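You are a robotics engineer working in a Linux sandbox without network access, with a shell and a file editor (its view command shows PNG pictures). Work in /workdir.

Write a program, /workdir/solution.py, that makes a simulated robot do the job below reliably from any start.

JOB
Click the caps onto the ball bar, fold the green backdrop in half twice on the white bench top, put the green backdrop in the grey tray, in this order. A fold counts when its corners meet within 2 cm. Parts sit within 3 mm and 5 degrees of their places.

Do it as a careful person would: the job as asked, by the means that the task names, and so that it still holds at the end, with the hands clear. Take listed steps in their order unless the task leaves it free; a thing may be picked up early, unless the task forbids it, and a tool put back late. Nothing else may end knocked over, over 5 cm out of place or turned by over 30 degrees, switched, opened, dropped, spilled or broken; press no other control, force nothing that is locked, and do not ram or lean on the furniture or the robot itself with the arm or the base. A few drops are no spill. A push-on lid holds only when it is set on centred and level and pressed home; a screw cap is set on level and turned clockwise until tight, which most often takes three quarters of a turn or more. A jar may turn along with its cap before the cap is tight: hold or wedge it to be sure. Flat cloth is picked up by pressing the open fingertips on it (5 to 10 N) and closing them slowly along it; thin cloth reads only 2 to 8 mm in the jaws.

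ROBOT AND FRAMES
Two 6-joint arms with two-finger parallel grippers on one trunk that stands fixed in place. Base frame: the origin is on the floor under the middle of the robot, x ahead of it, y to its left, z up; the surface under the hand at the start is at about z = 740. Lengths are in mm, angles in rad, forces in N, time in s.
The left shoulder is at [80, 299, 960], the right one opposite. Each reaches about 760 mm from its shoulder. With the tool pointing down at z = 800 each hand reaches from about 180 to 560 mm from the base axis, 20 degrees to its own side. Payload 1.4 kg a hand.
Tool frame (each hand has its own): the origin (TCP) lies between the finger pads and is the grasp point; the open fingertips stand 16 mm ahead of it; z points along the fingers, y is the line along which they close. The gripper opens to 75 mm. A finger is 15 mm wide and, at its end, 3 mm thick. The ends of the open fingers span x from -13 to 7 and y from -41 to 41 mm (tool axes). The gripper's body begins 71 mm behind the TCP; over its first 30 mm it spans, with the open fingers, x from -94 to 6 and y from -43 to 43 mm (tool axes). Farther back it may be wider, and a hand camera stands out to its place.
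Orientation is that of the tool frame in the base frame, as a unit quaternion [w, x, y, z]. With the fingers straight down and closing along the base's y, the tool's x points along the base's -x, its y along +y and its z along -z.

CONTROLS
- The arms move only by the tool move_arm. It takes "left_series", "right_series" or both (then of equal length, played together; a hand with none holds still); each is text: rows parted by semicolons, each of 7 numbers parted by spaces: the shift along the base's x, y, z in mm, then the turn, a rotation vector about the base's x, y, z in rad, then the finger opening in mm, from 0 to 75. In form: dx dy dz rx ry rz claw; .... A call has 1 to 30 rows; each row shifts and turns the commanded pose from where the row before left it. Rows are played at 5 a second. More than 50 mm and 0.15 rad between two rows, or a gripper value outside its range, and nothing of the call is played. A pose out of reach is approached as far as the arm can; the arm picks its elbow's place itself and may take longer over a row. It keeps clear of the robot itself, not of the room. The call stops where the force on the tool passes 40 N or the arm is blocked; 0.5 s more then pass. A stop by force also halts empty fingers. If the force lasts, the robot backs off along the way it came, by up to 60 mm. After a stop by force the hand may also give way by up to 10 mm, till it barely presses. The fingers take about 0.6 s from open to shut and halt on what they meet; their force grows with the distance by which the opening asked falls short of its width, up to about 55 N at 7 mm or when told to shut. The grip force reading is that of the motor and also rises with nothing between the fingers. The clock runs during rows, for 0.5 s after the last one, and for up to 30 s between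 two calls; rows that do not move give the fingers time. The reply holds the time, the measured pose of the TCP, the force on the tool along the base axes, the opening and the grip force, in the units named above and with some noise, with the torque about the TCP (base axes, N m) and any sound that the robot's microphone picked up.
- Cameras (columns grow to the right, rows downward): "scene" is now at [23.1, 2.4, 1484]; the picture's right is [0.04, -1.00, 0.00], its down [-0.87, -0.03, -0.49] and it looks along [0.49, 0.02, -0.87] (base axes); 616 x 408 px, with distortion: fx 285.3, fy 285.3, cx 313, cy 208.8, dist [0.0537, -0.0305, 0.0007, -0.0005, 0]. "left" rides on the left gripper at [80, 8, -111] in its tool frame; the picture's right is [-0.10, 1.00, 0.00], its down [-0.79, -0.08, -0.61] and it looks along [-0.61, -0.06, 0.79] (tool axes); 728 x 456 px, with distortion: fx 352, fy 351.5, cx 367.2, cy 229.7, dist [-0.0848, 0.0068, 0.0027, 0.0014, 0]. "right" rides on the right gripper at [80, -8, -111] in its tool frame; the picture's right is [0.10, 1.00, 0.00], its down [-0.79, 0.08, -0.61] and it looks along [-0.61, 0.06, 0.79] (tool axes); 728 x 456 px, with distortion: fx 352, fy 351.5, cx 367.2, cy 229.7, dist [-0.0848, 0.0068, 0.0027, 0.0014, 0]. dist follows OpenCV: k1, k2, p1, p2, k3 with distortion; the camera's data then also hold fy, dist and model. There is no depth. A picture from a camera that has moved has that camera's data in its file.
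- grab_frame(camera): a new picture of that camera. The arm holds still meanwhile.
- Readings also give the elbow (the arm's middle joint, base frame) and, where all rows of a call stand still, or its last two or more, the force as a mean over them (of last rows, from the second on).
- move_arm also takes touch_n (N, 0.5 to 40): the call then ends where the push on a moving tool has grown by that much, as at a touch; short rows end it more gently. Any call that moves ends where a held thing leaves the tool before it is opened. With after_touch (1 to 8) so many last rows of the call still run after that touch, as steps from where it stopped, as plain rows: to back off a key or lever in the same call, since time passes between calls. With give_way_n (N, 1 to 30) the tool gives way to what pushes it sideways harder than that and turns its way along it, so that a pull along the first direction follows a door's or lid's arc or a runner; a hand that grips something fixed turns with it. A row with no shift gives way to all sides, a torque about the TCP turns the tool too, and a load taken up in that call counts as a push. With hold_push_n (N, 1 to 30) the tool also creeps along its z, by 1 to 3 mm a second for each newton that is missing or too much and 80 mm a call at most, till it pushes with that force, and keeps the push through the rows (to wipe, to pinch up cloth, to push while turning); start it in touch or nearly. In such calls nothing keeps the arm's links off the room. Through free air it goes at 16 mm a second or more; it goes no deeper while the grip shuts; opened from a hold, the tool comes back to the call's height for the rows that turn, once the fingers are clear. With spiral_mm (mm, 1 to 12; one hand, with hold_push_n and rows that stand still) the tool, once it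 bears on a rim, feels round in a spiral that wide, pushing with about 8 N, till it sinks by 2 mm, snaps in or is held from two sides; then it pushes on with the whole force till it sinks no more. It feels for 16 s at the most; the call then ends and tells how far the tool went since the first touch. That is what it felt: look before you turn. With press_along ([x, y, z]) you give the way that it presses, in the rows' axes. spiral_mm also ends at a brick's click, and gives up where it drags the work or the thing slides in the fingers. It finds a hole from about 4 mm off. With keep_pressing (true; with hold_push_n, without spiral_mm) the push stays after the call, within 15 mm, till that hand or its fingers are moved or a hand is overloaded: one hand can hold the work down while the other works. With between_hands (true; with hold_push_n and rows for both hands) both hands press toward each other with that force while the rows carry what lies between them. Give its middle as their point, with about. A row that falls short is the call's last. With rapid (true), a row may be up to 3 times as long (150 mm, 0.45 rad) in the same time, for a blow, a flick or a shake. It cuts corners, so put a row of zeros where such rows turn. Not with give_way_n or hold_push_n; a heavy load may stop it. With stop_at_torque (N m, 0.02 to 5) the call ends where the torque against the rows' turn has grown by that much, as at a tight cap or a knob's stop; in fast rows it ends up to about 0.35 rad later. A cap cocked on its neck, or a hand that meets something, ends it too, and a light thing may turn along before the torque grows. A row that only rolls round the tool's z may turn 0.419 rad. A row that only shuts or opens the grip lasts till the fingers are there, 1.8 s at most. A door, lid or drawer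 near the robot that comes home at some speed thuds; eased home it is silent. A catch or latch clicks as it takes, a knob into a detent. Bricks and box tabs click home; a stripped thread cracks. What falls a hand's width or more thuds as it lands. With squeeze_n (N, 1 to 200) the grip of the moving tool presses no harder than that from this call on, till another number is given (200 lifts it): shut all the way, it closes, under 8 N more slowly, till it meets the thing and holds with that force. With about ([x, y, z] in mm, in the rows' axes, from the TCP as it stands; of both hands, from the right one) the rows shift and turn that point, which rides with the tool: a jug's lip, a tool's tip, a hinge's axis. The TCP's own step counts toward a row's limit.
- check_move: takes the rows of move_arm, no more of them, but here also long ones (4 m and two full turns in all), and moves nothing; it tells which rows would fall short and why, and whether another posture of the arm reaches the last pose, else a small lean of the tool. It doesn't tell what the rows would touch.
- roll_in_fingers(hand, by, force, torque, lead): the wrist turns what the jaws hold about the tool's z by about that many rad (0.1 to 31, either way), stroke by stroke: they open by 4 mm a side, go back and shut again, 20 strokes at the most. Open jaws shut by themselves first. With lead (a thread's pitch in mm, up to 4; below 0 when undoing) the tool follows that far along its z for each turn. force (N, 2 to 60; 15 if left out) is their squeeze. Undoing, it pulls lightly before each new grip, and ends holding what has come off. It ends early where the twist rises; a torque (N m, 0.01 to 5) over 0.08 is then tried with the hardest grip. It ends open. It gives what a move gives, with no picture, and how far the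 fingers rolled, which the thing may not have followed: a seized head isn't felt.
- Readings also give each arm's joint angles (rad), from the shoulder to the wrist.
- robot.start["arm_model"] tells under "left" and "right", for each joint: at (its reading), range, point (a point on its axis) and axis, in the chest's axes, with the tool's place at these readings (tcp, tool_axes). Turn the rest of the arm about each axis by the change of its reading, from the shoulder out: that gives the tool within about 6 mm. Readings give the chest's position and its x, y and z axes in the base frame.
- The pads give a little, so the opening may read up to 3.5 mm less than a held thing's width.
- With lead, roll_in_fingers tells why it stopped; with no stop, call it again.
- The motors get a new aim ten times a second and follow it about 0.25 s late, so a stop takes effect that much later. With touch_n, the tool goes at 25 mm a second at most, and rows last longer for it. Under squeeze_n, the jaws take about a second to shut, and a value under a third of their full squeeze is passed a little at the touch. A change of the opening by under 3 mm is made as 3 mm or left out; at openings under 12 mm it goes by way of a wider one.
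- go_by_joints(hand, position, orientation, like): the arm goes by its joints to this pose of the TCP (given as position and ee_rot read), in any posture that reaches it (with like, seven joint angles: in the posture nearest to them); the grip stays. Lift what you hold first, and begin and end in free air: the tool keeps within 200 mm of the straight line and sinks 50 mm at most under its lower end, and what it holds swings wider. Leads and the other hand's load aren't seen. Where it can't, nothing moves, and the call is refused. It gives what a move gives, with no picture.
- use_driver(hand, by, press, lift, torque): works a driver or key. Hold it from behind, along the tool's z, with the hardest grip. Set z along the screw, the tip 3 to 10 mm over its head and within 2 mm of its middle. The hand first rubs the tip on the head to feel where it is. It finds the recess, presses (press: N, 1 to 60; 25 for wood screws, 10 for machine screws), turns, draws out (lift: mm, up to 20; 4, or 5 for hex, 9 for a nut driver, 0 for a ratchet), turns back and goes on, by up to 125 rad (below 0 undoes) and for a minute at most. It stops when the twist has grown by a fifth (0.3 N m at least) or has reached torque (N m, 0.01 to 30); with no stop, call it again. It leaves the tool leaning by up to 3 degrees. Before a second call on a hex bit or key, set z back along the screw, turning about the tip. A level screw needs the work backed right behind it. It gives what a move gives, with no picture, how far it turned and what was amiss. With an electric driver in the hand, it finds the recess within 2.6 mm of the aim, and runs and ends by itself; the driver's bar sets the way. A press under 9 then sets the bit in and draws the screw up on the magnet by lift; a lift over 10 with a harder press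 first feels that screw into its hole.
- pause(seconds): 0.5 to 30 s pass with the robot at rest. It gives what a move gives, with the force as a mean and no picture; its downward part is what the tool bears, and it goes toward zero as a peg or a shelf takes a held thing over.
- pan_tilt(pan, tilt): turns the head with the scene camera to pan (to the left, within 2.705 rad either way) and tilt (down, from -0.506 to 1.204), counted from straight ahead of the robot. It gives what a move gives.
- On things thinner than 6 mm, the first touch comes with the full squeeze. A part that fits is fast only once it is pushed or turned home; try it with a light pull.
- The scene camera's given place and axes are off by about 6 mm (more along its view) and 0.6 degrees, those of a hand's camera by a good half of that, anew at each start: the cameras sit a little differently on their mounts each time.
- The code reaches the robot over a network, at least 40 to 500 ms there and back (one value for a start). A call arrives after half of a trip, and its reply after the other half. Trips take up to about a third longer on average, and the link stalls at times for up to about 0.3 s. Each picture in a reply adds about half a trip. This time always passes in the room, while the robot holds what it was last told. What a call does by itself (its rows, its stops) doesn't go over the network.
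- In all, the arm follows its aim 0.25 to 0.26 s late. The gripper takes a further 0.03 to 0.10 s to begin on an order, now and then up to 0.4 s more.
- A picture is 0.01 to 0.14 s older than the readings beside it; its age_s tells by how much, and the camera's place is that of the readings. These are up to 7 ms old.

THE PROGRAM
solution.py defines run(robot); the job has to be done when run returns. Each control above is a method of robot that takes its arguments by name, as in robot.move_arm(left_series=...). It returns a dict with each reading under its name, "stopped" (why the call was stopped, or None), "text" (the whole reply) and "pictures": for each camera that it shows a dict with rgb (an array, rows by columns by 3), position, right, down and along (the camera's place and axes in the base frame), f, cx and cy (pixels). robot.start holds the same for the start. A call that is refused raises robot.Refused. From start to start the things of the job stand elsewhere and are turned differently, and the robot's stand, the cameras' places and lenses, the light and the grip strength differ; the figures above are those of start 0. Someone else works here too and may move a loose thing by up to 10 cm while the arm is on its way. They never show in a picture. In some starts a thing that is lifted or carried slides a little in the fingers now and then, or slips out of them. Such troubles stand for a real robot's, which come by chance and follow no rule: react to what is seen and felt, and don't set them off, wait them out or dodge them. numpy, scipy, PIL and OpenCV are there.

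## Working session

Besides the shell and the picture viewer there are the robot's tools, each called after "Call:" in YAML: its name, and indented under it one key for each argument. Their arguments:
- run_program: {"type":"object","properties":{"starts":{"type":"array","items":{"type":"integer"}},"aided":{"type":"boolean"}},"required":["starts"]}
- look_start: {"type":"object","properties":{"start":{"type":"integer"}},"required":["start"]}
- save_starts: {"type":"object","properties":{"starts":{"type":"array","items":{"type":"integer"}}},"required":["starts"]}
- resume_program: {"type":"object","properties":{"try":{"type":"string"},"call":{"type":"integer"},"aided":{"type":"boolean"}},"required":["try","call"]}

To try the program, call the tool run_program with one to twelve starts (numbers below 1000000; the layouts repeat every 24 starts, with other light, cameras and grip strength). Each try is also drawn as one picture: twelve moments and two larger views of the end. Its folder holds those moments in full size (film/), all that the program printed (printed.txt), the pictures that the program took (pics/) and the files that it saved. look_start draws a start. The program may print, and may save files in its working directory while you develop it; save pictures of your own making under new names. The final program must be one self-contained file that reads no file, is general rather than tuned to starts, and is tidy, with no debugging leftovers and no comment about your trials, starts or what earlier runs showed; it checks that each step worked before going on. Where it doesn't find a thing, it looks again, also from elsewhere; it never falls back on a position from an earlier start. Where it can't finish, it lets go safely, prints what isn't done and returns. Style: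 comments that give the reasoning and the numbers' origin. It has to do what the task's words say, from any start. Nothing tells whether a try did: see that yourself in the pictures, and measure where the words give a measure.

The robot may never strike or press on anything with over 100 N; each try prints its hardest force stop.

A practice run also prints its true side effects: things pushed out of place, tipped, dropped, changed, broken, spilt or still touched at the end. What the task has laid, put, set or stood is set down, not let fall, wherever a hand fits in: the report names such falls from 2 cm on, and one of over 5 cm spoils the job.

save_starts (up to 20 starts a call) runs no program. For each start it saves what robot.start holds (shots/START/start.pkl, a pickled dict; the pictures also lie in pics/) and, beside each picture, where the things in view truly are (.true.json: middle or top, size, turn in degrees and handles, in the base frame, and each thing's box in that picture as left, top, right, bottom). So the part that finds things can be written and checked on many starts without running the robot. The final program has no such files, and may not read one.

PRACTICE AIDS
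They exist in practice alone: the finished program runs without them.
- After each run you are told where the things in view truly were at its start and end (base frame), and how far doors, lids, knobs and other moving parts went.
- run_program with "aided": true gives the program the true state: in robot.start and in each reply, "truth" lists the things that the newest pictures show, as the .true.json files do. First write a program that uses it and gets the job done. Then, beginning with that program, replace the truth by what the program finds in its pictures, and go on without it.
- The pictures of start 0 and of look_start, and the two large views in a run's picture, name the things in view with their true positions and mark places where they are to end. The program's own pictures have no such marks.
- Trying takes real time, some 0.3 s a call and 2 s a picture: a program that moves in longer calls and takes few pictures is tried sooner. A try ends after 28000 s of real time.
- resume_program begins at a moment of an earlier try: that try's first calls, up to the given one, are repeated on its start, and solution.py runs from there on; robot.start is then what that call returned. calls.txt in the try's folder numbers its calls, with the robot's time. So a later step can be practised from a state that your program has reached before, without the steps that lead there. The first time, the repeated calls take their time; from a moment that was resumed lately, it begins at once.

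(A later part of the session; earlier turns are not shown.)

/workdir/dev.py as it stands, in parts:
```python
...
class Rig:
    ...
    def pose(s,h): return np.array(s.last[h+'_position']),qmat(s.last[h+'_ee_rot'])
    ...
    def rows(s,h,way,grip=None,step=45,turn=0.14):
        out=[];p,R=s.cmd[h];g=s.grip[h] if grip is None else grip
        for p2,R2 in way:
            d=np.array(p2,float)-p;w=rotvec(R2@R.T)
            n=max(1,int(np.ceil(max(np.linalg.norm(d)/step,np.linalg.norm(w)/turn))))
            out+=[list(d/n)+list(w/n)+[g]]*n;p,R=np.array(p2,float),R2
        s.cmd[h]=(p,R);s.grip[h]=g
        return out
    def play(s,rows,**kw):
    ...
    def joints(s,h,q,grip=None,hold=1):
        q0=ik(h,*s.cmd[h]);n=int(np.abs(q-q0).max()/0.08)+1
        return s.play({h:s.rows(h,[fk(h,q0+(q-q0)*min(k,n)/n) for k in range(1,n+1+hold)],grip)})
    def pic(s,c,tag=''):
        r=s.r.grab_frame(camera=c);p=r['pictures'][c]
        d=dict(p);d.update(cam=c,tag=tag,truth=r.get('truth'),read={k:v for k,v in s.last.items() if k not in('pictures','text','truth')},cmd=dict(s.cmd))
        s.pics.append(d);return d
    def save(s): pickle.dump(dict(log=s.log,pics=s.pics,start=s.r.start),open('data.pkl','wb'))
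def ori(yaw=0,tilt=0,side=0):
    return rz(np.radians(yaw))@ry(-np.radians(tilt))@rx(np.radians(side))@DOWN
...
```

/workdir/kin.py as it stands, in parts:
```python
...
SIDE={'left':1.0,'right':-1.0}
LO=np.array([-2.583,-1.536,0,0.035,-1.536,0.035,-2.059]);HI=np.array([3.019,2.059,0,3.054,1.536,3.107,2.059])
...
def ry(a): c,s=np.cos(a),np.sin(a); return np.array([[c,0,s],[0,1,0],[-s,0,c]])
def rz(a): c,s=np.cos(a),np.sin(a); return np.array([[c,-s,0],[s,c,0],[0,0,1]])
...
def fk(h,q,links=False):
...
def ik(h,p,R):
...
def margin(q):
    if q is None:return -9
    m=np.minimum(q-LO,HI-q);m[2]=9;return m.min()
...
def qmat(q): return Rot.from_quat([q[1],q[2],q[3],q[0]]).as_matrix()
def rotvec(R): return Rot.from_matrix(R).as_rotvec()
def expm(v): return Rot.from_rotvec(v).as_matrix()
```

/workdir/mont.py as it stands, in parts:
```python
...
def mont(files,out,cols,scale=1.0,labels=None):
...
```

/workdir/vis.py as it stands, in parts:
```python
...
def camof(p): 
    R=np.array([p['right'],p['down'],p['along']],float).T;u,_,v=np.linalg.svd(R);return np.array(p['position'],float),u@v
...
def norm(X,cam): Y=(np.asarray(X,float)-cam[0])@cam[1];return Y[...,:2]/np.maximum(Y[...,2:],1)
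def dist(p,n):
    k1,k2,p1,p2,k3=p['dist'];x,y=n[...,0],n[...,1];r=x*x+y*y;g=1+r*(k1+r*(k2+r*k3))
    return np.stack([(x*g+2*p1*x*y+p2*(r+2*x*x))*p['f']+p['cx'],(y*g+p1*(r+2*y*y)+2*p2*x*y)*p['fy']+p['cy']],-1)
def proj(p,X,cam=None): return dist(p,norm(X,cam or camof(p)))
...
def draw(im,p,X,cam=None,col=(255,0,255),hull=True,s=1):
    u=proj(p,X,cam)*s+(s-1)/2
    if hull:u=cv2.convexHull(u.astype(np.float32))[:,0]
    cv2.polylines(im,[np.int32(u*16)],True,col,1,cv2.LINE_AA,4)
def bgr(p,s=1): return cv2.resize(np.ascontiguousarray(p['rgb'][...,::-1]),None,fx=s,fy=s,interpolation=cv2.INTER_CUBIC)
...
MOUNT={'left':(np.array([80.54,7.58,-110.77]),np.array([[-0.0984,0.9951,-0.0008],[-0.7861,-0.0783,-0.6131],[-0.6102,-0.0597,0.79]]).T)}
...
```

```bash
cd /workdir; cat > fiterr.py <<'E'
from vis import *;import pickle
cams=pickle.load(open('cams.pkl','rb'))
J6=[0,1,3,4,5,6]
def frames(h,q):
    s=SIDE[h];p,R,(sh,el,w1,w2)=fk(h,q,True);y=rz(-s*q[0])[:,1];Rw=rz(-s*q[0])@ry(q[1]+q[3]-np.pi/2+q[4])
    return [(np.array([60,300*s,960.]),np.array([0,0,-s])),(sh,y),(el,y),(w1,y),(w2,s*Rw[:,2]),(w2,-s*R[:,2])],p,R
def torque(h,q):
    A,p,R=frames(h,q);sh,el,w1,w2=[A[i][0] for i in(1,2,3,4)]
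    ms=[(1,1.47,(sh+el)/2),(2,0.98,(el+w1)/2),(3,0.47,(w1+w2)/2),(4,0.4,w2+R[:,2]*15),(5,0.7,p+R@[-35,0,-95])]
    return np.array([sum(np.cross((c-A[j][0])/1000,[0,0,-9.81*m])@A[j][1] for k,m,c in ms if k>=j) for j in range(6)])
for s in(0,1,3):
    D=pickle.load(open(f'runs/005_start{s}/data.pkl','rb'))
    Q=[ik('left',np.array(p['read']['left_position']),qmat(p['read']['left_ee_rot'])) for p in D['pics']]
    QC=[ik('left',*p['cmd']['left']) for p in D['pics']]
    T=np.array([torque('left',q) for q in Q]);S=np.array([np.clip((qc-q)[J6]/np.radians([.3,.7,.7,.7,.7,.5]),-1,1) for q,qc in zip(Q,QC)])
    m0=MOUNT['left']
    def pred(x,i):
        q=Q[i].copy();q[J6]+=np.radians(x[:6]+x[6:12]*T[i]+x[18:24]*S[i]);p,R=fk('left',q);return p+R@(m0[0]+x[12:15]),R@expm(np.radians(x[15:18]))@m0[1]
    def res(x,use):
        r=[]
        for i,(cam,M,rms,C) in enumerate(cams[s]):
            c=pred(x,i);e=np.r_[c[0]-cam[0],rotvec(c[1]@cam[1].T)]
            r.append(np.linalg.cholesky(np.linalg.inv(C*2+np.diag([.3**2]*3+[.001**2]*3))).T@e)
        return np.r_[np.concatenate(r),x[:6]/3,x[6:12]/(1 if use[0] else 1e-3),x[12:15]/3,x[15:18]/1,x[18:]/(1 if use[1] else 1e-3)]
    for use in[(0,0),(1,0),(1,1)]:
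        r=least_squares(res,np.zeros(24),args=(use,),loss='soft_l1');x=r.x
        print(s,use,'rms',np.sqrt(np.mean(r.fun**2)).round(2),'off',x[:6],'k',x[6:12],'mount',x[12:18],'bl',x[18:])
    E=[]
    for i,(cam,M,rms,C) in enumerate(cams[s]):
        c=pred(x,i);X=np.array([0,0,250.]);E.append(np.r_[c[0]+c[1]@X-cam[0]-cam[1]@X,57.3*rotvec(c[1]@cam[1].T)])
    print('   err std',np.std(E,0),'T range',T.min(0),T.max(0))
E
python3 fiterr.py
```

```text
0 (0, 0) rms 3.67 off [-0.28  1.82 -2.8   4.    0.13  0.84] k [-0. -0.  0.  0. -0.  0.] mount [-1.54 -0.36  5.18  0.1   0.12 -0.02] bl [-0. -0.  0. -0. -0. -0.]
0 (1, 0) rms 2.32 off [-0.47  3.5  -1.09  4.05  0.13  0.62] k [-0.   -0.26 -0.4   1.08 -0.77  0.52] mount [-0.34 -0.36  5.91  0.28 -0.06  0.01] bl [-0. -0.  0. -0. -0. -0.]
0 (1, 1) rms 1.82 off [-0.54  3.26 -2.57  4.23 -0.04  0.53] k [ 0.   -0.2  -0.15  0.54 -0.95 -1.18] mount [ 0.14 -0.39  6.3   0.09 -0.21  0.04] bl [-0.25 -0.11  0.01 -0.19 -0.17 -0.07]
   err std [0.87 1.43 0.83 0.3  0.46 0.09] T range [ 0.    1.68  4.22 -0.29 -0.38 -0.03] [0.   9.36 5.45 0.37 0.29 0.03]
1 (0, 0) rms 2.54 off [-0.27 -0.32  0.04  0.98 -0.06  0.32] k [ 0. -0.  0.  0. -0. -0.] mount [-0.35  2.75  2.68 -0.24  0.21 -0.63] bl [-0. -0.  0. -0.  0. -0.]
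1 (1, 0) rms 1.85 off [-0.41  0.5   0.47  0.79 -0.21  0.26] k [ 0.   -0.08 -0.11  0.62 -1.74 -0.01] mount [ 0.29  2.62  2.12 -0.24  0.04 -0.58] bl [-0. -0.  0. -0.  0. -0.]
1 (1, 1) rms 1.43 off [-0.39  0.46 -0.09  0.68 -0.22  0.21] k [ 0.   -0.05  0.01  0.34 -1.56 -0.32] mount [ 0.68  2.84  1.16 -0.24  0.01 -0.59] bl [-0.2  -0.08 -0.03 -0.07 -0.06 -0.05]
   err std [0.64 0.87 0.49 0.26 0.2  0.11] T range [ 0.    3.26  4.44 -0.25 -0.38 -0.03] [0.   8.83 5.53 0.58 0.27 0.03]
3 (0, 0) rms 2.08 off [ 0.85  0.23 -0.44  1.09  2.15  2.37] k [-0. -0.  0.  0. -0.  0.] mount [-1.27  1.66  3.84  0.33  0.4  -0.7 ] bl [-0. -0.  0. -0.  0. -0.]
3 (1, 0) rms 1.39 off [ 0.84  0.83 -0.35  1.25  2.15  2.37] k [-0.   -0.06 -0.09  0.81 -0.26  0.6 ] mount [-0.51  1.73  4.77  0.37  0.24 -0.7 ] bl [-0. -0.  0. -0.  0. -0.]
3 (1, 1) rms 1.09 off [ 0.89  0.66 -0.82  1.22  2.17  2.34] k [ 0.   -0.03  0.    0.57 -0.42  0.07] mount [-0.37  1.92  4.51  0.38  0.2  -0.75] bl [-0.17 -0.09 -0.02 -0.09 -0.09 -0.08]
   err std [0.58 0.68 0.53 0.18 0.17 0.11] T range [ 0.    3.14  4.37 -0.36 -0.37 -0.03] [0.   9.88 5.6  0.54 0.3  0.03]
```

```bash
cd /workdir
cat > t6.py <<'E'
from vis import *;from mont import mont;import pickle
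cams=pickle.load(open('cams.pkl','rb'));ims=[]
def seg(im,p,cam,a,b,col):
    P=np.linspace(a,b,60);Y=(P-cam[0])@cam[1];n=norm(P,cam);ok=(Y[:,2]>30)&(np.abs(n)<1.3).all(1)
    if ok.sum()>1:cv2.polylines(im,[np.int32(dist(p,n[ok]))],False,col,1,cv2.LINE_AA)
def ov(p,cam,b):
    im=np.uint8(255*(bgr(p)/255)**1.0);x1,y1=b[0]+295,b[1]+810
    seg(im,p,cam,[x1,y1,740],[x1-590,y1,740],(255,0,255));seg(im,p,cam,[x1,y1,740],[x1,y1-900,740],(255,0,255))
    for d,c in((50,(255,0,0)),(100,(0,160,0)),(150,(0,0,255))):
        seg(im,p,cam,[x1+15,y1+d,0],[x1+15,y1+d,1500],c);seg(im,p,cam,[x1+15,y1+d,0],[0,y1+d,0],c)
    for z in(893,853):seg(im,p,cam,[150,-500,z],[150,500,z],(0,255,255));seg(im,p,cam,[150,500,z],[-100,500,z],(0,255,255))
    return im
D=pickle.load(open('runs/005_start0/data.pkl','rb'));b=[498,-295]
for i in(2,4,10,3):ims.append(ov(D['pics'][i],cams[0][i][0],b))
p=pickle.load(open('runs/006_start0/data.pkl','rb'))['pics'][5];ims.append(ov(p,camof(p),b))
p=pickle.load(open('shots/8/start.pkl','rb'))['pictures']['scene'];ims.append(ov(p,camof(p),[648,-395]))
mont(ims,'v/a.png',2,1.1)
E
python3 t6.py
```

```text
(no output)
```

View /workdir/v/a.png

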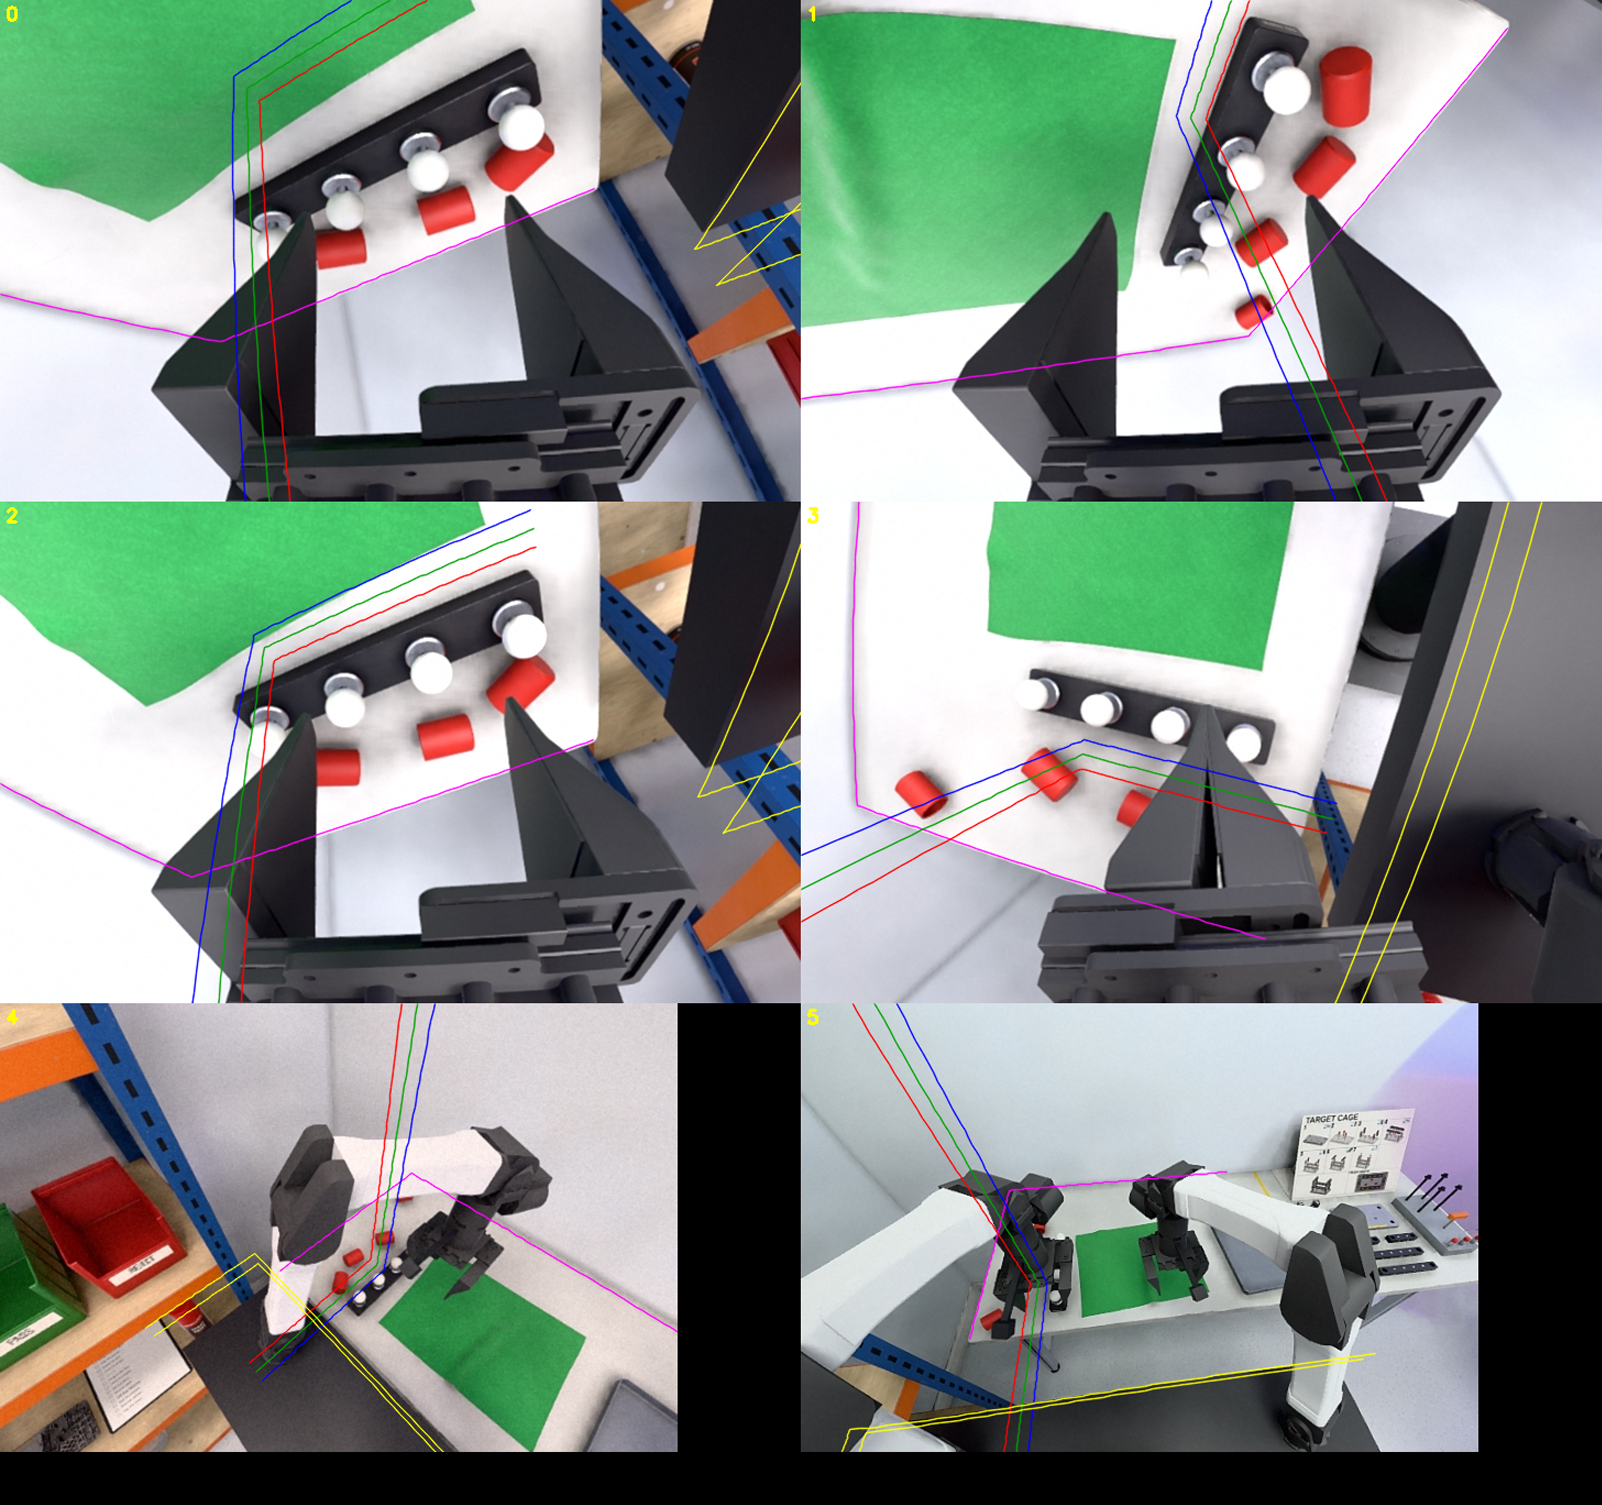

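```bash
cd /workdir; cat > t7.py <<'E'
from vis import *;import pickle
cams=pickle.load(open('cams.pkl','rb'));D=pickle.load(open('runs/005_start0/data.pkl','rb'));ps=pickle.load(open('runs/006_start0/data.pkl','rb'))['pics'][5]
for a,b,c in [((665,175),(665,215),None),((703,232),(707,266),(247,262))]:
    r=least_squares(lambda X:np.r_[proj(D['pics'][2],X,cams[0][2][0])-np.array(a)/1.1,proj(D['pics'][10],X,cams[0][10][0])-np.array(b)/1.1,(proj(ps,X)-np.array(c)/1.1 if c else [])],[150,450,880.]);print(r.x,r.fun)
for name,(zt,yt) in dict(a=([0,-1,0],[.68,0,-.73]),b=([0,-1,0],[-.68,0,.73]),c=([0,-1,0],[-.73,0,-.68]),d=([0,-1,0],[.73,0,.68])).items():
    z=np.array(zt,float);y=np.array(yt);y/=np.linalg.norm(y);R=np.c_[np.cross(y,z),y,z];q=ik('left',np.array([310,-70,1180.]),R);print(name,q,margin(q))
E
python3 t7.py
cat > solution.py <<'E'
import sys
sys.path.insert(0,'/workdir')
from dev import *
def run(robot):
    g=Rig(robot)
    g.joints('right',ik('right',np.array([280,-420,1000.]),ori(-30)))
    robot.pan_tilt(pan=0.0,tilt=0.82)
    for yt in ([.68,0,-.73],[.73,0,.68]):
        z=np.array([0,-1.,0]);y=np.array(yt);y/=np.linalg.norm(y);R=np.c_[np.cross(y,z),y,z]
        g.joints('left',ik('left',np.array([310,-70,1180.]),R),hold=3);g.pic('scene')
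    g.save()
E
```

```text
[160.35 435.4  793.85] [ 0.42  0.04 -0.42 -0.02]
[125.21 511.6  830.06] [ 0.92 -5.72 -1.1   8.    2.    5.64]
a [ 0.63  0.01  0.    1.86 -0.3   0.63  0.82] 0.590233379618194
b [ 0.75 -0.14  0.    2.24 -0.53  0.75 -2.32] -0.26174834993362994
c [ 0.63  0.04  0.    2.07 -0.55  0.63  2.39] -0.3326406304510594
d [ 0.75 -0.18  0.    2.02 -0.27  0.75 -0.75] 0.7119251204757495
```

Call:
run_program:
  starts: [1]

```text
start 1: the program ran to its end; ended at 18 s after 6 calls; force stops 0; side effects: none; picture: runs/007_start1/film.png
truly, at the start (base frame, mm): sphere cap middle [388.0, 440.0, 759.0], turned -104.0 degrees; sphere cap middle [473.0, 442.0, 759.0], turned -176.0 degrees; sphere cap middle [641.0, 232.0, 759.0], turned 90.0 degrees; sphere cap middle [644.0, 425.0, 759.0], turned -149.0 degrees; green backdrop middle [479.0, 13.0, 741.0], its own corners [[302.0, 180.0, 741.0], [352.0, -196.0, 741.0], [657.0, -154.0, 741.0], [604.0, 221.0, 742.0]], 99% lying open; white bench top top [548.0, -295.0, 740.0], turned -90.0 degrees; tray top [464.0, -370.0, 744.0], turned -88.0 degrees; ball bar middle [433.0, 290.0, 771.0], turned -90.0 degrees; grey tray middle [464.0, -370.0, 752.0], turned -88.0 degrees
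truly, at the end (base frame, mm): sphere cap middle [388.0, 440.0, 759.0], turned -104.0 degrees; sphere cap middle [473.0, 442.0, 759.0], turned -176.0 degrees; sphere cap middle [641.0, 232.0, 759.0], turned 90.0 degrees; sphere cap middle [644.0, 425.0, 759.0], turned -149.0 degrees; green backdrop middle [479.0, 13.0, 741.0], its own corners [[302.0, 180.0, 741.0], [352.0, -196.0, 741.0], [657.0, -154.0, 741.0], [604.0, 221.0, 742.0]], 99% lying open; white bench top top [548.0, -295.0, 740.0], turned -90.0 degrees; tray top [464.0, -370.0, 744.0], turned -88.0 degrees; hexagon post middle [401.0, -546.0, 776.0], turned -90.0 degrees; hexagon post middle [459.0, -546.0, 776.0], turned -90.0 degrees; hexagon post middle [401.0, -604.0, 776.0], turned -90.0 degrees; grey tray middle [464.0, -370.0, 752.0], turned -88.0 degrees; hexagon post middle [459.0, -604.0, 776.0], turned -90.0 degrees; hexagon post middle [517.0, -546.0, 776.0], turned -90.0 degrees; post holder middle [488.0, -575.0, 747.0], turned -90.0 degrees; hexagon post middle [517.0, -604.0, 776.0], turned -90.0 degrees; hexagon post middle [575.0, -546.0, 776.0], turned -90.0 degrees
```

```bash
cd /workdir; cat > t8.py <<'E'
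from vis import *;from mont import mont;import pickle
D=pickle.load(open('runs/007_start1/data.pkl','rb'));ims=[]
for k,p in enumerate(D['pics']):
    q=ik('left',np.array(p['read']['left_position']),qmat(p['read']['left_ee_rot']));q[[0,1,3,4,5,6]]+=np.radians([-.27,-.3,0,1,0,.3]);P,R=fk('left',q)
    im=np.uint8(255*(bgr(p,4)/255)**0.55)
    for a in range(-100,121,20):
        for X in ([[a,0,20],[a,0,-180]] if k==0 else [[0,a,20],[0,a,-180]],):
            draw(im,p,P+np.linspace(*np.array(X,float),9)@R.T,None,(0,0,255) if a==0 else (255,200,0),False,4)
    for z in range(-180,21,20):
        X=[[-100,0,z],[120,0,z]] if k==0 else [[0,-100,z],[0,120,z]]
        draw(im,p,P+np.linspace(*np.array(X,float),9)@R.T,None,(0,0,255) if z==0 else (255,200,0),False,4)
    u=proj(p,P+R@[0,0,-80])*4;x,y=int(u[0]),int(u[1]);ims.append(im[max(0,y-430):y+430,max(0,x-430):x+430])
mont(ims,'v/a.png',2,1)
E
python3 t8.py
```

```text
(no output)
```

View /workdir/v/a.png

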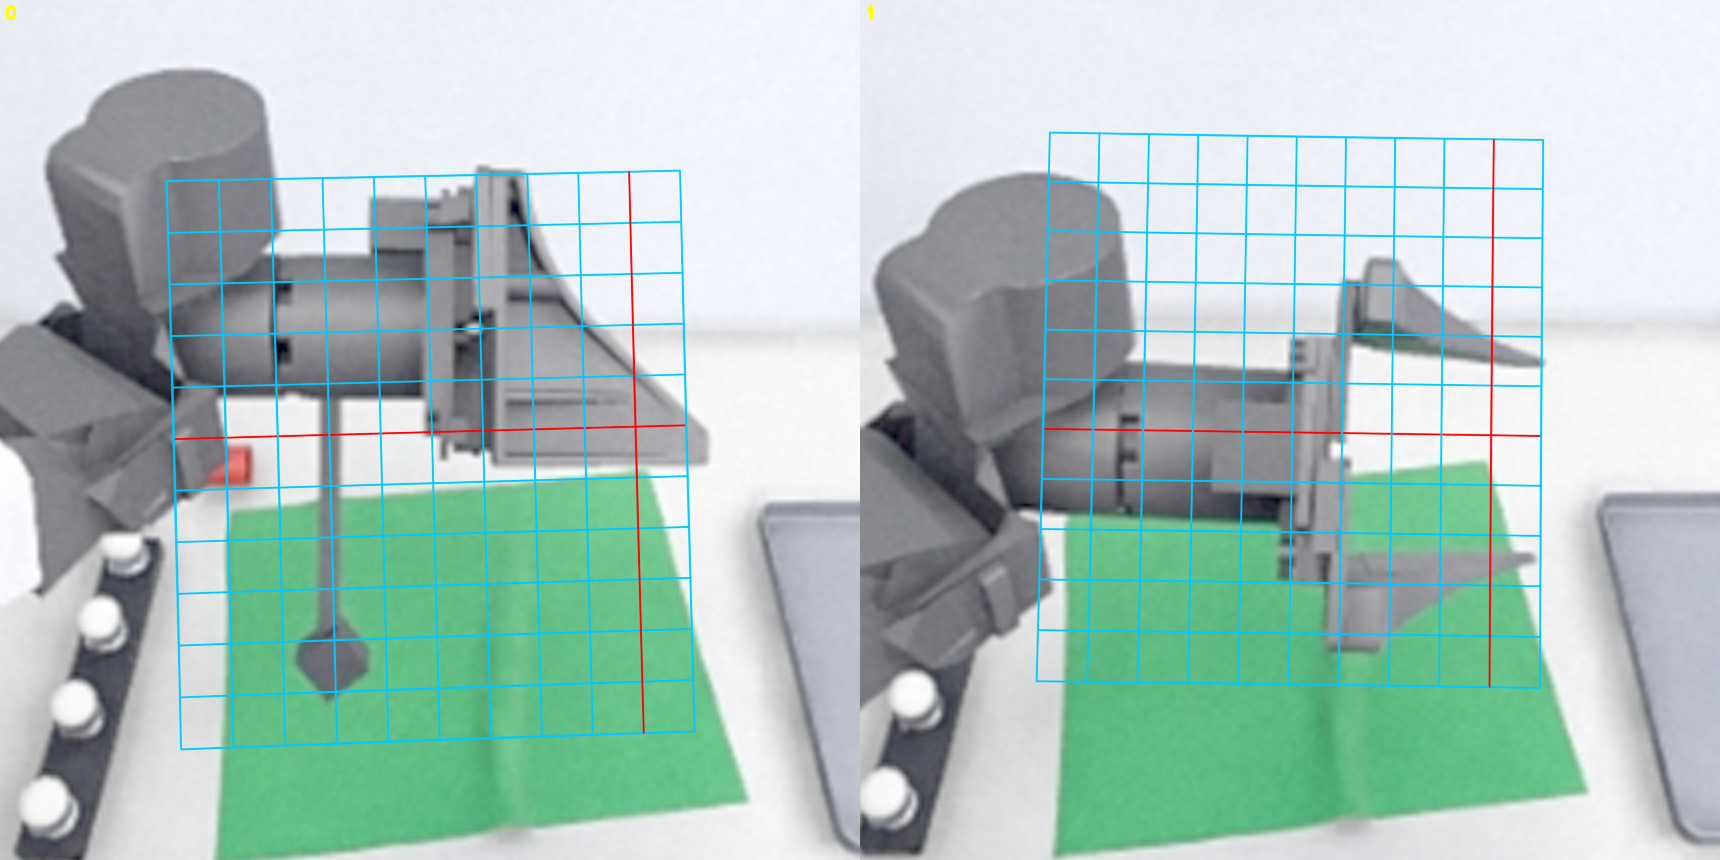

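```bash
cd /workdir
cat > plan.py <<'E'
from kin import *
def ikv(h,p,R):
    s=SIDE[h];W=p-166.3*R[:,:,2]-44*R[:,:,0]-[60,300*s,960.]
    az=np.arctan2(W[:,1],W[:,0]);c,sn=np.cos(az),np.sin(az)
    rad=c[:,None]*R[:,0]+sn[:,None]*R[:,1];tan=-sn[:,None]*R[:,0]+c[:,None]*R[:,1]
    yaw=np.arcsin(np.clip(tan[:,2],-1,1));pitch=np.arctan2(-R[:,2,2],rad[:,2]);pitch=np.where(pitch<-np.pi/2,pitch+2*np.pi,pitch)
    roll=np.arctan2(tan[:,0],tan[:,1])
    u=np.hypot(W[:,0],W[:,1])-20-74*np.cos(pitch);v=W[:,2]+74*np.sin(pitch);L1,L2=264.,np.hypot(245,60)
    k=(u*u+v*v-L1*L1-L2*L2)/(2*L1*L2);e=np.arccos(np.clip(k,-1,1))
    q1=np.arctan2(u,v)-np.arctan2(L2*np.sin(e),L1+L2*np.cos(e));q3=e+np.arctan2(60,245)
    q=np.stack([-s*az,q1,0*az,q3,pitch-q1-q3+np.pi/2,np.pi/2+s*yaw,-s*roll],1)
    return q,L1+L2-np.hypot(u,v)
def hand_points(w,s=1):
    P=[]
    for sg in(1,-1):
        for z,xb,t in((16,-7,3),(6,-16,4.5),(-6,-27,6),(-20,-40,10),(-32,-53,15),(-42,-66,19),(-52,-94,24),(-70,-94,24)):
            for x in np.linspace(7,xb,int((7-xb)/16)+2):
                P+=[[x,sg*(w/2+t),z,0]]+([[x,sg*(w/2+1),z,0]] if z<0 else [])
    P+=[[x,y,z,0] for x in(6,-27,-60,-94) for y in(-45,-22,0,22,45) for z in(-64,-100)]
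    P+=[[87,9*s,-120,18],[55,5*s,-121,7],[25,3*s,-121,7],[-44,0,-125,32],[-44,0,-166,38]]
    return np.array(P,float)
def seg_dist(X,c,a,r,L):
    d=X-c;t=d@a;rho=np.sqrt(np.maximum((d*d).sum(-1)-t*t,0))-r;t=np.abs(t)-L/2
    return np.minimum(np.maximum(rho,t),0)+np.hypot(np.maximum(rho,0),np.maximum(t,0))
def box_dist(X,lo,hi):
    d=np.maximum(np.array(lo)-X,X-np.array(hi));return np.minimum(d.max(-1),0)+np.linalg.norm(np.maximum(d,0),axis=-1)
Z=np.array([0,0,1.])
def clearance(p,R,w,world,skip=None):
    H=hand_points(w);X=p[:,None]+np.einsum('nij,kj->nki',R,H[:,:3]);bar=world['bar']
    slack=np.clip((-H[:,2]-10)/60,0,1)*6+H[:,3]
    d=np.minimum(X[...,2]-740+4,box_dist(X,[-500,-450,700],[170,450,900])-15)
    d=np.minimum(d,bar[0]+410-X[...,0])
    d=np.minimum(d,box_dist(X,[bar[0]-130,bar[1]-22,700],[bar[0]+130,bar[1]+22,758]))
    for k,dx in enumerate((-105,-35,35,105)):
        if skip==('ball',k):continue
        c=np.array([bar[0]+dx,bar[1],783.]);d=np.minimum(d,seg_dist(X,c,Z,19,50) if k in world['done'] else seg_dist(X,c-3*Z,Z,16,44))
    for k,(c,a) in enumerate(world['caps']):
        if skip!=('cap',k):d=np.minimum(d,seg_dist(X,c,a,19,50))
    return (d-slack).min(1)
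def poses(c,a,th,phis,grip=(1.5,0,3.),back=3):
    """tool poses holding cap (c, open dir a) with axis (sin th,0,cos th) in the tool"""
    u=np.cross(Z,a) if abs(a[2])<.9 else np.array([0,1.,0]);u/=np.linalg.norm(u);v=np.cross(a,u)
    y=np.cos(phis)[:,None]*u+np.sin(phis)[:,None]*v;b=np.cross(y,a)
    z=np.cos(th)*a-np.sin(th)*b;x=np.sin(th)*a+np.cos(th)*b;R=np.stack([x,y,z],2)
    return c-back*a-R@np.array(grip),R
def score(p,R,w,world,skip):
    q,sl=ikv('left',p,R);m=np.minimum(q-LO,HI-q)[:,[0,1,3,4,5,6]].min(1);m=np.minimum(m,2.75-q[:,3]);m=np.minimum(m,1.35-abs(q[:,5]-np.pi/2))
    s=np.minimum(m*100,sl*1.0);ok=s>0
    if ok.any():s[ok]=np.minimum(s[ok],clearance(p[ok],R[ok],w,world,skip))
    return s
if __name__=='__main__':
    import json
    TH=np.radians(np.arange(-130,131,5));PH=np.radians(np.r_[-20:21:10,160:201:10]);PA=np.radians(np.arange(0,360,5))
    for s in range(24):
        th={}
        for c in ['scene','left','right']:
            for t in json.load(open(f'shots/{s}/pics/000_{c}.true.json'))['things']:th[(t['name'],tuple(t.get('centre',t.get('top'))))]=t
        W=dict(done=[],caps=[])
        for (n,p),t in sorted(th.items()):
            if n=='ball bar':W['bar']=p
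            if n=='sphere cap':y=np.radians(t['yaw']);W['caps'].append((np.array(p),np.array([np.cos(y),np.sin(y),0]) if t['tilt'] else -Z))
        W0=dict(W,caps=[],done=[0,1,2,3])
        B=np.array([[score(*poses(np.array([W['bar'][0]+dx,W['bar'][1],783.]),-Z,t,PA),50,W0,('ball',k)).max() for t in TH] for k,dx in enumerate((-105,-35,35,105))])
        line=f'{s:2d} bar{W["bar"][:2]} '
        for k,(c,a) in enumerate(W['caps']):
            for sg in(1,-1):
                P=np.array([score(*poses(c,a*sg,t,PH if abs(a[2])<.5 else PA),58,W,('cap',k)).max() for t in TH])
                D=np.minimum(B,P).max(1)
                if sg==1:line+=f' | {c[0]:.0f},{c[1]:.0f} any{P.max():.0f} '
                line+=''.join('#' if d>5 else '+' if d>2 else '.' for d in D)+' '
        print(line)
        if s in(0,8):
            for k in range(4):print('   ball',k,[int(round(np.degrees(t))) for t,b in zip(TH,B[k]) if b>4])
E
time python3 plan.py
```

```text
 0 bar(383.0, 290.0)  | 281,362 any9 .... ....  | 361,394 any10 .... ####  | 476,379 any10 .... ####  | 653,451 any10 #### .... 
   ball 0 [-50, -45, -40, -35, -30, -25, -20, -15, -10, -5, 0, 5, 10, 15, 20, 25, 30, 35, 40, 45, 50, 55, 60]
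   ball 1 [-50, -45, -40, -35, -30, -25, -20, -15, -10, -5, 0, 5, 10, 15, 20, 25, 30, 35, 40, 45, 50, 55, 60]
   ball 2 [-50, -45, -40, -35, -30, -25, -20, -15, -10, -5, 0, 5, 10, 15, 20, 25, 30, 35, 40, 45, 50, 55, 60]
   ball 3 [-50, -45, -40, -35, -30, -25, -20, -15, -10, -5, 0, 5, 10, 15, 20, 25, 30, 35, 40, 45, 50, 55, 60]
 1 bar(433.0, 290.0)  | 388,440 any10 #### ....  | 473,442 any10 .... ####  | 641,232 any-0 .... ....  | 644,425 any10 .... #### 
 2 bar(483.0, 340.0)  | 444,432 any10 .... ####  | 461,504 any10 .... ....  | 546,408 any10 .... ....  | 641,464 any10 #### .... 
 3 bar(433.0, 390.0)  | 274,516 any10 #### ####  | 376,471 any10 .... ####  | 516,562 any10 #### ....  | 659,474 any-1 .... .... 
 4 bar(483.0, 290.0)  | 381,436 any10 #### ####  | 459,395 any10 #### ....  | 662,305 any1 .... ....  | 773,303 any-37 .... .... 
 5 bar(383.0, 290.0)  | 272,385 any10 #### ####  | 363,367 any10 #### ++++  | 395,459 any10 #### ####  | 568,369 any10 ++++ #### 
 6 bar(383.0, 290.0)  | 237,379 any-1 .... ....  | 308,458 any10 #### ....  | 537,457 any10 #### ++++  | 675,287 any10 #### .... 
 7 bar(483.0, 290.0)  | 369,407 any10 .... ####  | 475,358 any10 #### ....  | 601,382 any5 .... ####  | 671,347 any10 #### .... 
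 8 bar(533.0, 190.0)  | 396,356 any10 #### ++++  | 517,349 any10 .... ####  | 564,278 any9 .... ++++  | 723,272 any-0 .... .... 
   ball 0 [-50, -45, -40, -35, -30, -25, -20, -15, -10, -5, 0, 5, 10, 15, 20, 25, 30, 35, 40, 45, 50, 55, 60]
   ball 1 [-50, -45, -40, -35, -30, -25, -20, -15, -10, -5, 0, 5, 10, 15, 20, 25, 30, 35, 40, 45, 50, 55, 60]
   ball 2 [-50, -45, -40, -35, -30, -25, -20, -15, -10, -5, 0, 5, 10, 15, 20, 25, 30, 35, 40, 45, 50, 55, 60]
   ball 3 [-50, -45, -40, -35, -30, -25, 25, 30, 35, 40, 45, 50, 55, 60]
 9 bar(433.0, 340.0)  | 327,423 any10 ++++ ....  | 410,474 any10 #### ....  | 479,461 any10 .... ....  | 641,430 any5 #### .... 
10 bar(383.0, 290.0)  | 248,357 any7 .... ....  | 350,429 any9 .... ....  | 408,371 any10 #### ....  | 613,347 any5 ++++ ++++ 
11 bar(533.0, 240.0)  | 432,317 any10 ++++ ....  | 506,302 any19 #### ....  | 517,391 any10 #### ....  | 701,381 any4 ++++ .... 
12 bar(433.0, 340.0)  | 311,491 any10 #### ....  | 403,431 any10 #### ....  | 412,504 any10 .... ++++  | 715,315 any5 #### .... 
13 bar(483.0, 290.0)  | 340,428 any10 .... ####  | 421,440 any10 .... ####  | 630,377 any9 #### ....  | 780,318 any-1 .... .... 
14 bar(483.0, 340.0)  | 348,418 any10 #### ....  | 434,502 any10 .... ####  | 507,416 any10 .... ....  | 647,445 any10 #### .... 
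15 bar(483.0, 290.0)  | 350,372 any10 #### ....  | 447,442 any10 #### ....  | 578,387 any9 .... ....  | 781,329 any-54 .... .... 
16 bar(483.0, 340.0)  | 387,483 any10 #### ....  | 443,409 any7 ++++ ....  | 461,491 any10 .... ####  | 593,415 any5 .... #### 
17 bar(383.0, 340.0)  | 333,426 any10 .... ....  | 365,503 any10 #### ....  | 437,438 any8 ++++ ####  | 508,433 any9 #### .... 
18 bar(483.0, 390.0)  | 361,476 any10 .... ####  | 412,550 any10 .... ####  | 460,465 any10 #### ....  | 566,517 any9 ++++ .... 
19 bar(433.0, 290.0)  | 404,438 any10 .... ####  | 535,361 any10 .... ....  | 561,446 any9 .... ....  | 676,289 any0 .... .... 
20 bar(433.0, 290.0)  | 320,382 any10 #### ####  | 403,364 any10 .... ....  | 496,410 any10 #### ....  | 569,369 any9 .... .... 
21 bar(483.0, 340.0)  | 370,455 any10 .... ####  | 451,467 any10 .... ####  | 574,498 any9 ++++ ....  | 619,414 any5 ++++ .... 
22 bar(483.0, 290.0)  | 398,358 any10 #### ....  | 519,467 any10 #### ....  | 537,354 any4 .... ....  | 747,352 any-14 .... .... 
23 bar(483.0, 290.0)  | 336,365 any9 .... ....  | 380,443 any10 #### ####  | 415,368 any10 .... ++++  | 703,337 any10 .... #### 
real	0m14.740s
user	0m14.132s
sys	0m0.442s
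```

```bash
cd /workdir
cat >> kin.py <<'E'
J6=[0,1,3,4,5,6]
def frames(h,q):
    s=SIDE[h];p,R,(sh,el,w1,w2)=fk(h,q,True);y=rz(-s*q[0])[:,1];Rw=rz(-s*q[0])@ry(q[1]+q[3]-np.pi/2+q[4])
    return [(np.array([60,300*s,960.]),np.array([0,0,-s])),(sh,y),(el,y),(w1,y),(w2,s*Rw[:,2]),(w2,-s*R[:,2])],p,R
def jac(h,q):
    A,p,R=frames(h,q);return np.array([np.r_[np.cross(a,p-o)/1000,a] for o,a in A]).T
E
cat > t9.py <<'E'
from kin import *;import pickle
for s in(0,1,3):
    D=pickle.load(open(f'runs/005_start{s}/data.pkl','rb'));T=[];E=[]
    for p in D['pics']:
        r=p['read'];q=ik('left',np.array(r['left_position']),qmat(r['left_ee_rot']));qc=ik('left',*p['cmd']['left'])
        T.append(jac('left',q).T@np.r_[r['left_mean force'],r['left_moment']]);E.append((qc-q)[J6])
    T=np.array(T);E=np.array(E)
    for j in range(6):
        a=np.polyfit(E[:,j],T[:,j],1);print(s,j,'k',a,'res',np.std(T[:,j]-np.polyval(a,E[:,j])).round(3),'band+',np.degrees([E[E[:,j]>0,j].mean(),E[E[:,j]>0,j].std(),E[E[:,j]<0,j].mean(),E[E[:,j]<0,j].std()]))
E
python3 t9.py
cat > solution.py <<'E'
import sys
sys.path.insert(0,'/workdir')
from dev import *
def run(robot):
    f=open('log.txt','w');P=lambda *a:print(*a,file=f,flush=True)
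    g=Rig(robot)
    g.joints('right',ik('right',np.array([280,-420,1000.]),ori(-30)))
    h='left';q0=ik(h,np.array([400,250,900.]),ori(0,10));g.joints(h,q0,hold=3)
    def send(qs): g.play({h:g.rows(h,[fk(h,q) for q in qs])})
    u=np.radians([1,1,0,1,1,1,1.])
    P('steps')
    for k in list(range(0,9))+list(range(8,-9,-1)):
        send([q0+u*k*.3]);P(round(k*.3,1),np.degrees(g.q(h)-q0)[J6],g.last['time'])
    for k in range(3):
        g.last=robot.pause(seconds=2);P('pause',np.degrees(g.q(h)-q0)[J6])
    rng=np.random.default_rng(0)
    for amp in ([2.2,-1.9,1.6,-1.3,1,-.7,0],[2.5,2.5,-2,-2,1.6,1.6,-1.3,-1.3,1,1,-.7,-.7,0]):
      for k in range(4):
        q=q0+u*rng.uniform(-6,6,7);g.joints(h,q,hold=0);a=np.degrees(g.q(h)-q)[J6]
        send([q+u*np.array([.45,1,0,-1,1,1,1])*x for x in amp]);P('dither',a,np.degrees(g.q(h)-q)[J6],g.pose(h)[0]-fk(h,q)[0])
    band=np.radians([.4,1.1,0,1.05,1.2,1.1,.75])
    for k in range(10):
        q=q0+u*rng.uniform(-6,6,7);a=g.q(h);n=5
        send([a+(q-a)*min(1,i/n)+band*np.sign(q-a) for i in range(1,n+2)]);P('ff',np.degrees(q-a)[J6],np.degrees(g.q(h)-q)[J6],g.pose(h)[0]-fk(h,q)[0])
    g.save()
E
```

```text
0 0 k [-28.8   -0.09] res 0.312 band+ [ 0.49  0.13 -0.29  0.1 ]
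0 1 k [17.29  0.23] res 0.554 band+ [ 1.01  0.16 -1.13  0.3 ]
0 2 k [-94.39   0.19] res 0.73 band+ [ 1.02  0.23 -1.05  0.2 ]
0 3 k [26.7   0.18] res 1.037 band+ [ 1.06  0.19 -1.43  0.21]
0 4 k [3.4  0.04] res 0.195 band+ [ 1.07  0.28 -1.06  0.13]
0 5 k [-8.69 -0.  ] res 0.172 band+ [ 0.73  0.19 -0.66  0.19]
1 0 k [-31.11  -0.05] res 0.399 band+ [ 0.64  0.15 -0.34  0.18]
1 1 k [20.23  0.25] res 0.672 band+ [ 1.12  0.18 -1.18  0.29]
1 2 k [-104.26   -0.28] res 0.793 band+ [ 0.84  0.15 -1.34  0.26]
1 3 k [34.75  0.1 ] res 1.248 band+ [ 1.09  0.16 -0.96  0.24]
1 4 k [4.92 0.08] res 0.166 band+ [ 1.09  0.14 -1.15  0.19]
1 5 k [-8.67  0.01] res 0.192 band+ [ 0.8   0.19 -0.64  0.16]
3 0 k [-37.5   -0.06] res 0.577 band+ [ 0.26  0.1  -0.26  0.18]
3 1 k [8.73 0.08] res 0.698 band+ [ 1.43  0.2  -1.04  0.27]
3 2 k [-94.57  -0.24] res 0.842 band+ [ 0.75  0.32 -1.31  0.23]
3 3 k [21.14 -0.07] res 1.168 band+ [ 1.26  0.26 -1.48  0.2 ]
3 4 k [-1.   -0.03] res 0.211 band+ [ 1.08  0.17 -1.29  0.13]
3 5 k [-3.07  0.03] res 0.184 band+ [ 1.    0.22 -0.75  0.21]
```

Call:
run_program:
  starts: [1]
  aided: true

```text
start 1: the program ran to its end; ended at 96 s after 57 calls; force stops 0; side effects: none; picture: runs/008_start1/film.png
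truly, at the start (base frame, mm): sphere cap middle [388.0, 440.0, 759.0], turned -104.0 degrees; sphere cap middle [473.0, 442.0, 759.0], turned -176.0 degrees; sphere cap middle [641.0, 232.0, 759.0], turned 90.0 degrees; sphere cap middle [644.0, 425.0, 759.0], turned -149.0 degrees; green backdrop middle [479.0, 13.0, 741.0], its own corners [[302.0, 180.0, 741.0], [352.0, -196.0, 741.0], [657.0, -154.0, 741.0], [604.0, 221.0, 742.0]], 99% lying open; white bench top top [548.0, -295.0, 740.0], turned -90.0 degrees; tray top [464.0, -370.0, 744.0], turned -88.0 degrees; ball bar middle [433.0, 290.0, 771.0], turned -90.0 degrees; grey tray middle [464.0, -370.0, 752.0], turned -88.0 degrees
truly, at the end (base frame, mm): sphere cap middle [388.0, 440.0, 759.0], turned -104.0 degrees; sphere cap middle [473.0, 442.0, 759.0], turned -176.0 degrees; sphere cap middle [641.0, 232.0, 759.0], turned 90.0 degrees; green backdrop middle [479.0, 13.0, 741.0], its own corners [[302.0, 180.0, 741.0], [352.0, -196.0, 741.0], [657.0, -154.0, 741.0], [604.0, 221.0, 742.0]], 99% lying open; white bench top top [548.0, -295.0, 740.0], turned -90.0 degrees; tray top [464.0, -370.0, 744.0], turned -88.0 degrees; ball bar middle [433.0, 290.0, 771.0], turned -90.0 degrees; hexagon post middle [401.0, -546.0, 776.0], turned -90.0 degrees; hexagon post middle [459.0, -546.0, 776.0], turned -90.0 degrees; hexagon post middle [401.0, -604.0, 776.0], turned -90.0 degrees; grey tray middle [464.0, -370.0, 752.0], turned -88.0 degrees; hexagon post middle [459.0, -604.0, 776.0], turned -90.0 degrees; hexagon post middle [517.0, -546.0, 776.0], turned -90.0 degrees; post holder middle [488.0, -575.0, 747.0], turned -90.0 degrees; hexagon post middle [517.0, -604.0, 776.0], turned -90.0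 degrees; hexagon post middle [575.0, -546.0, 776.0], turned -90.0 degrees
```

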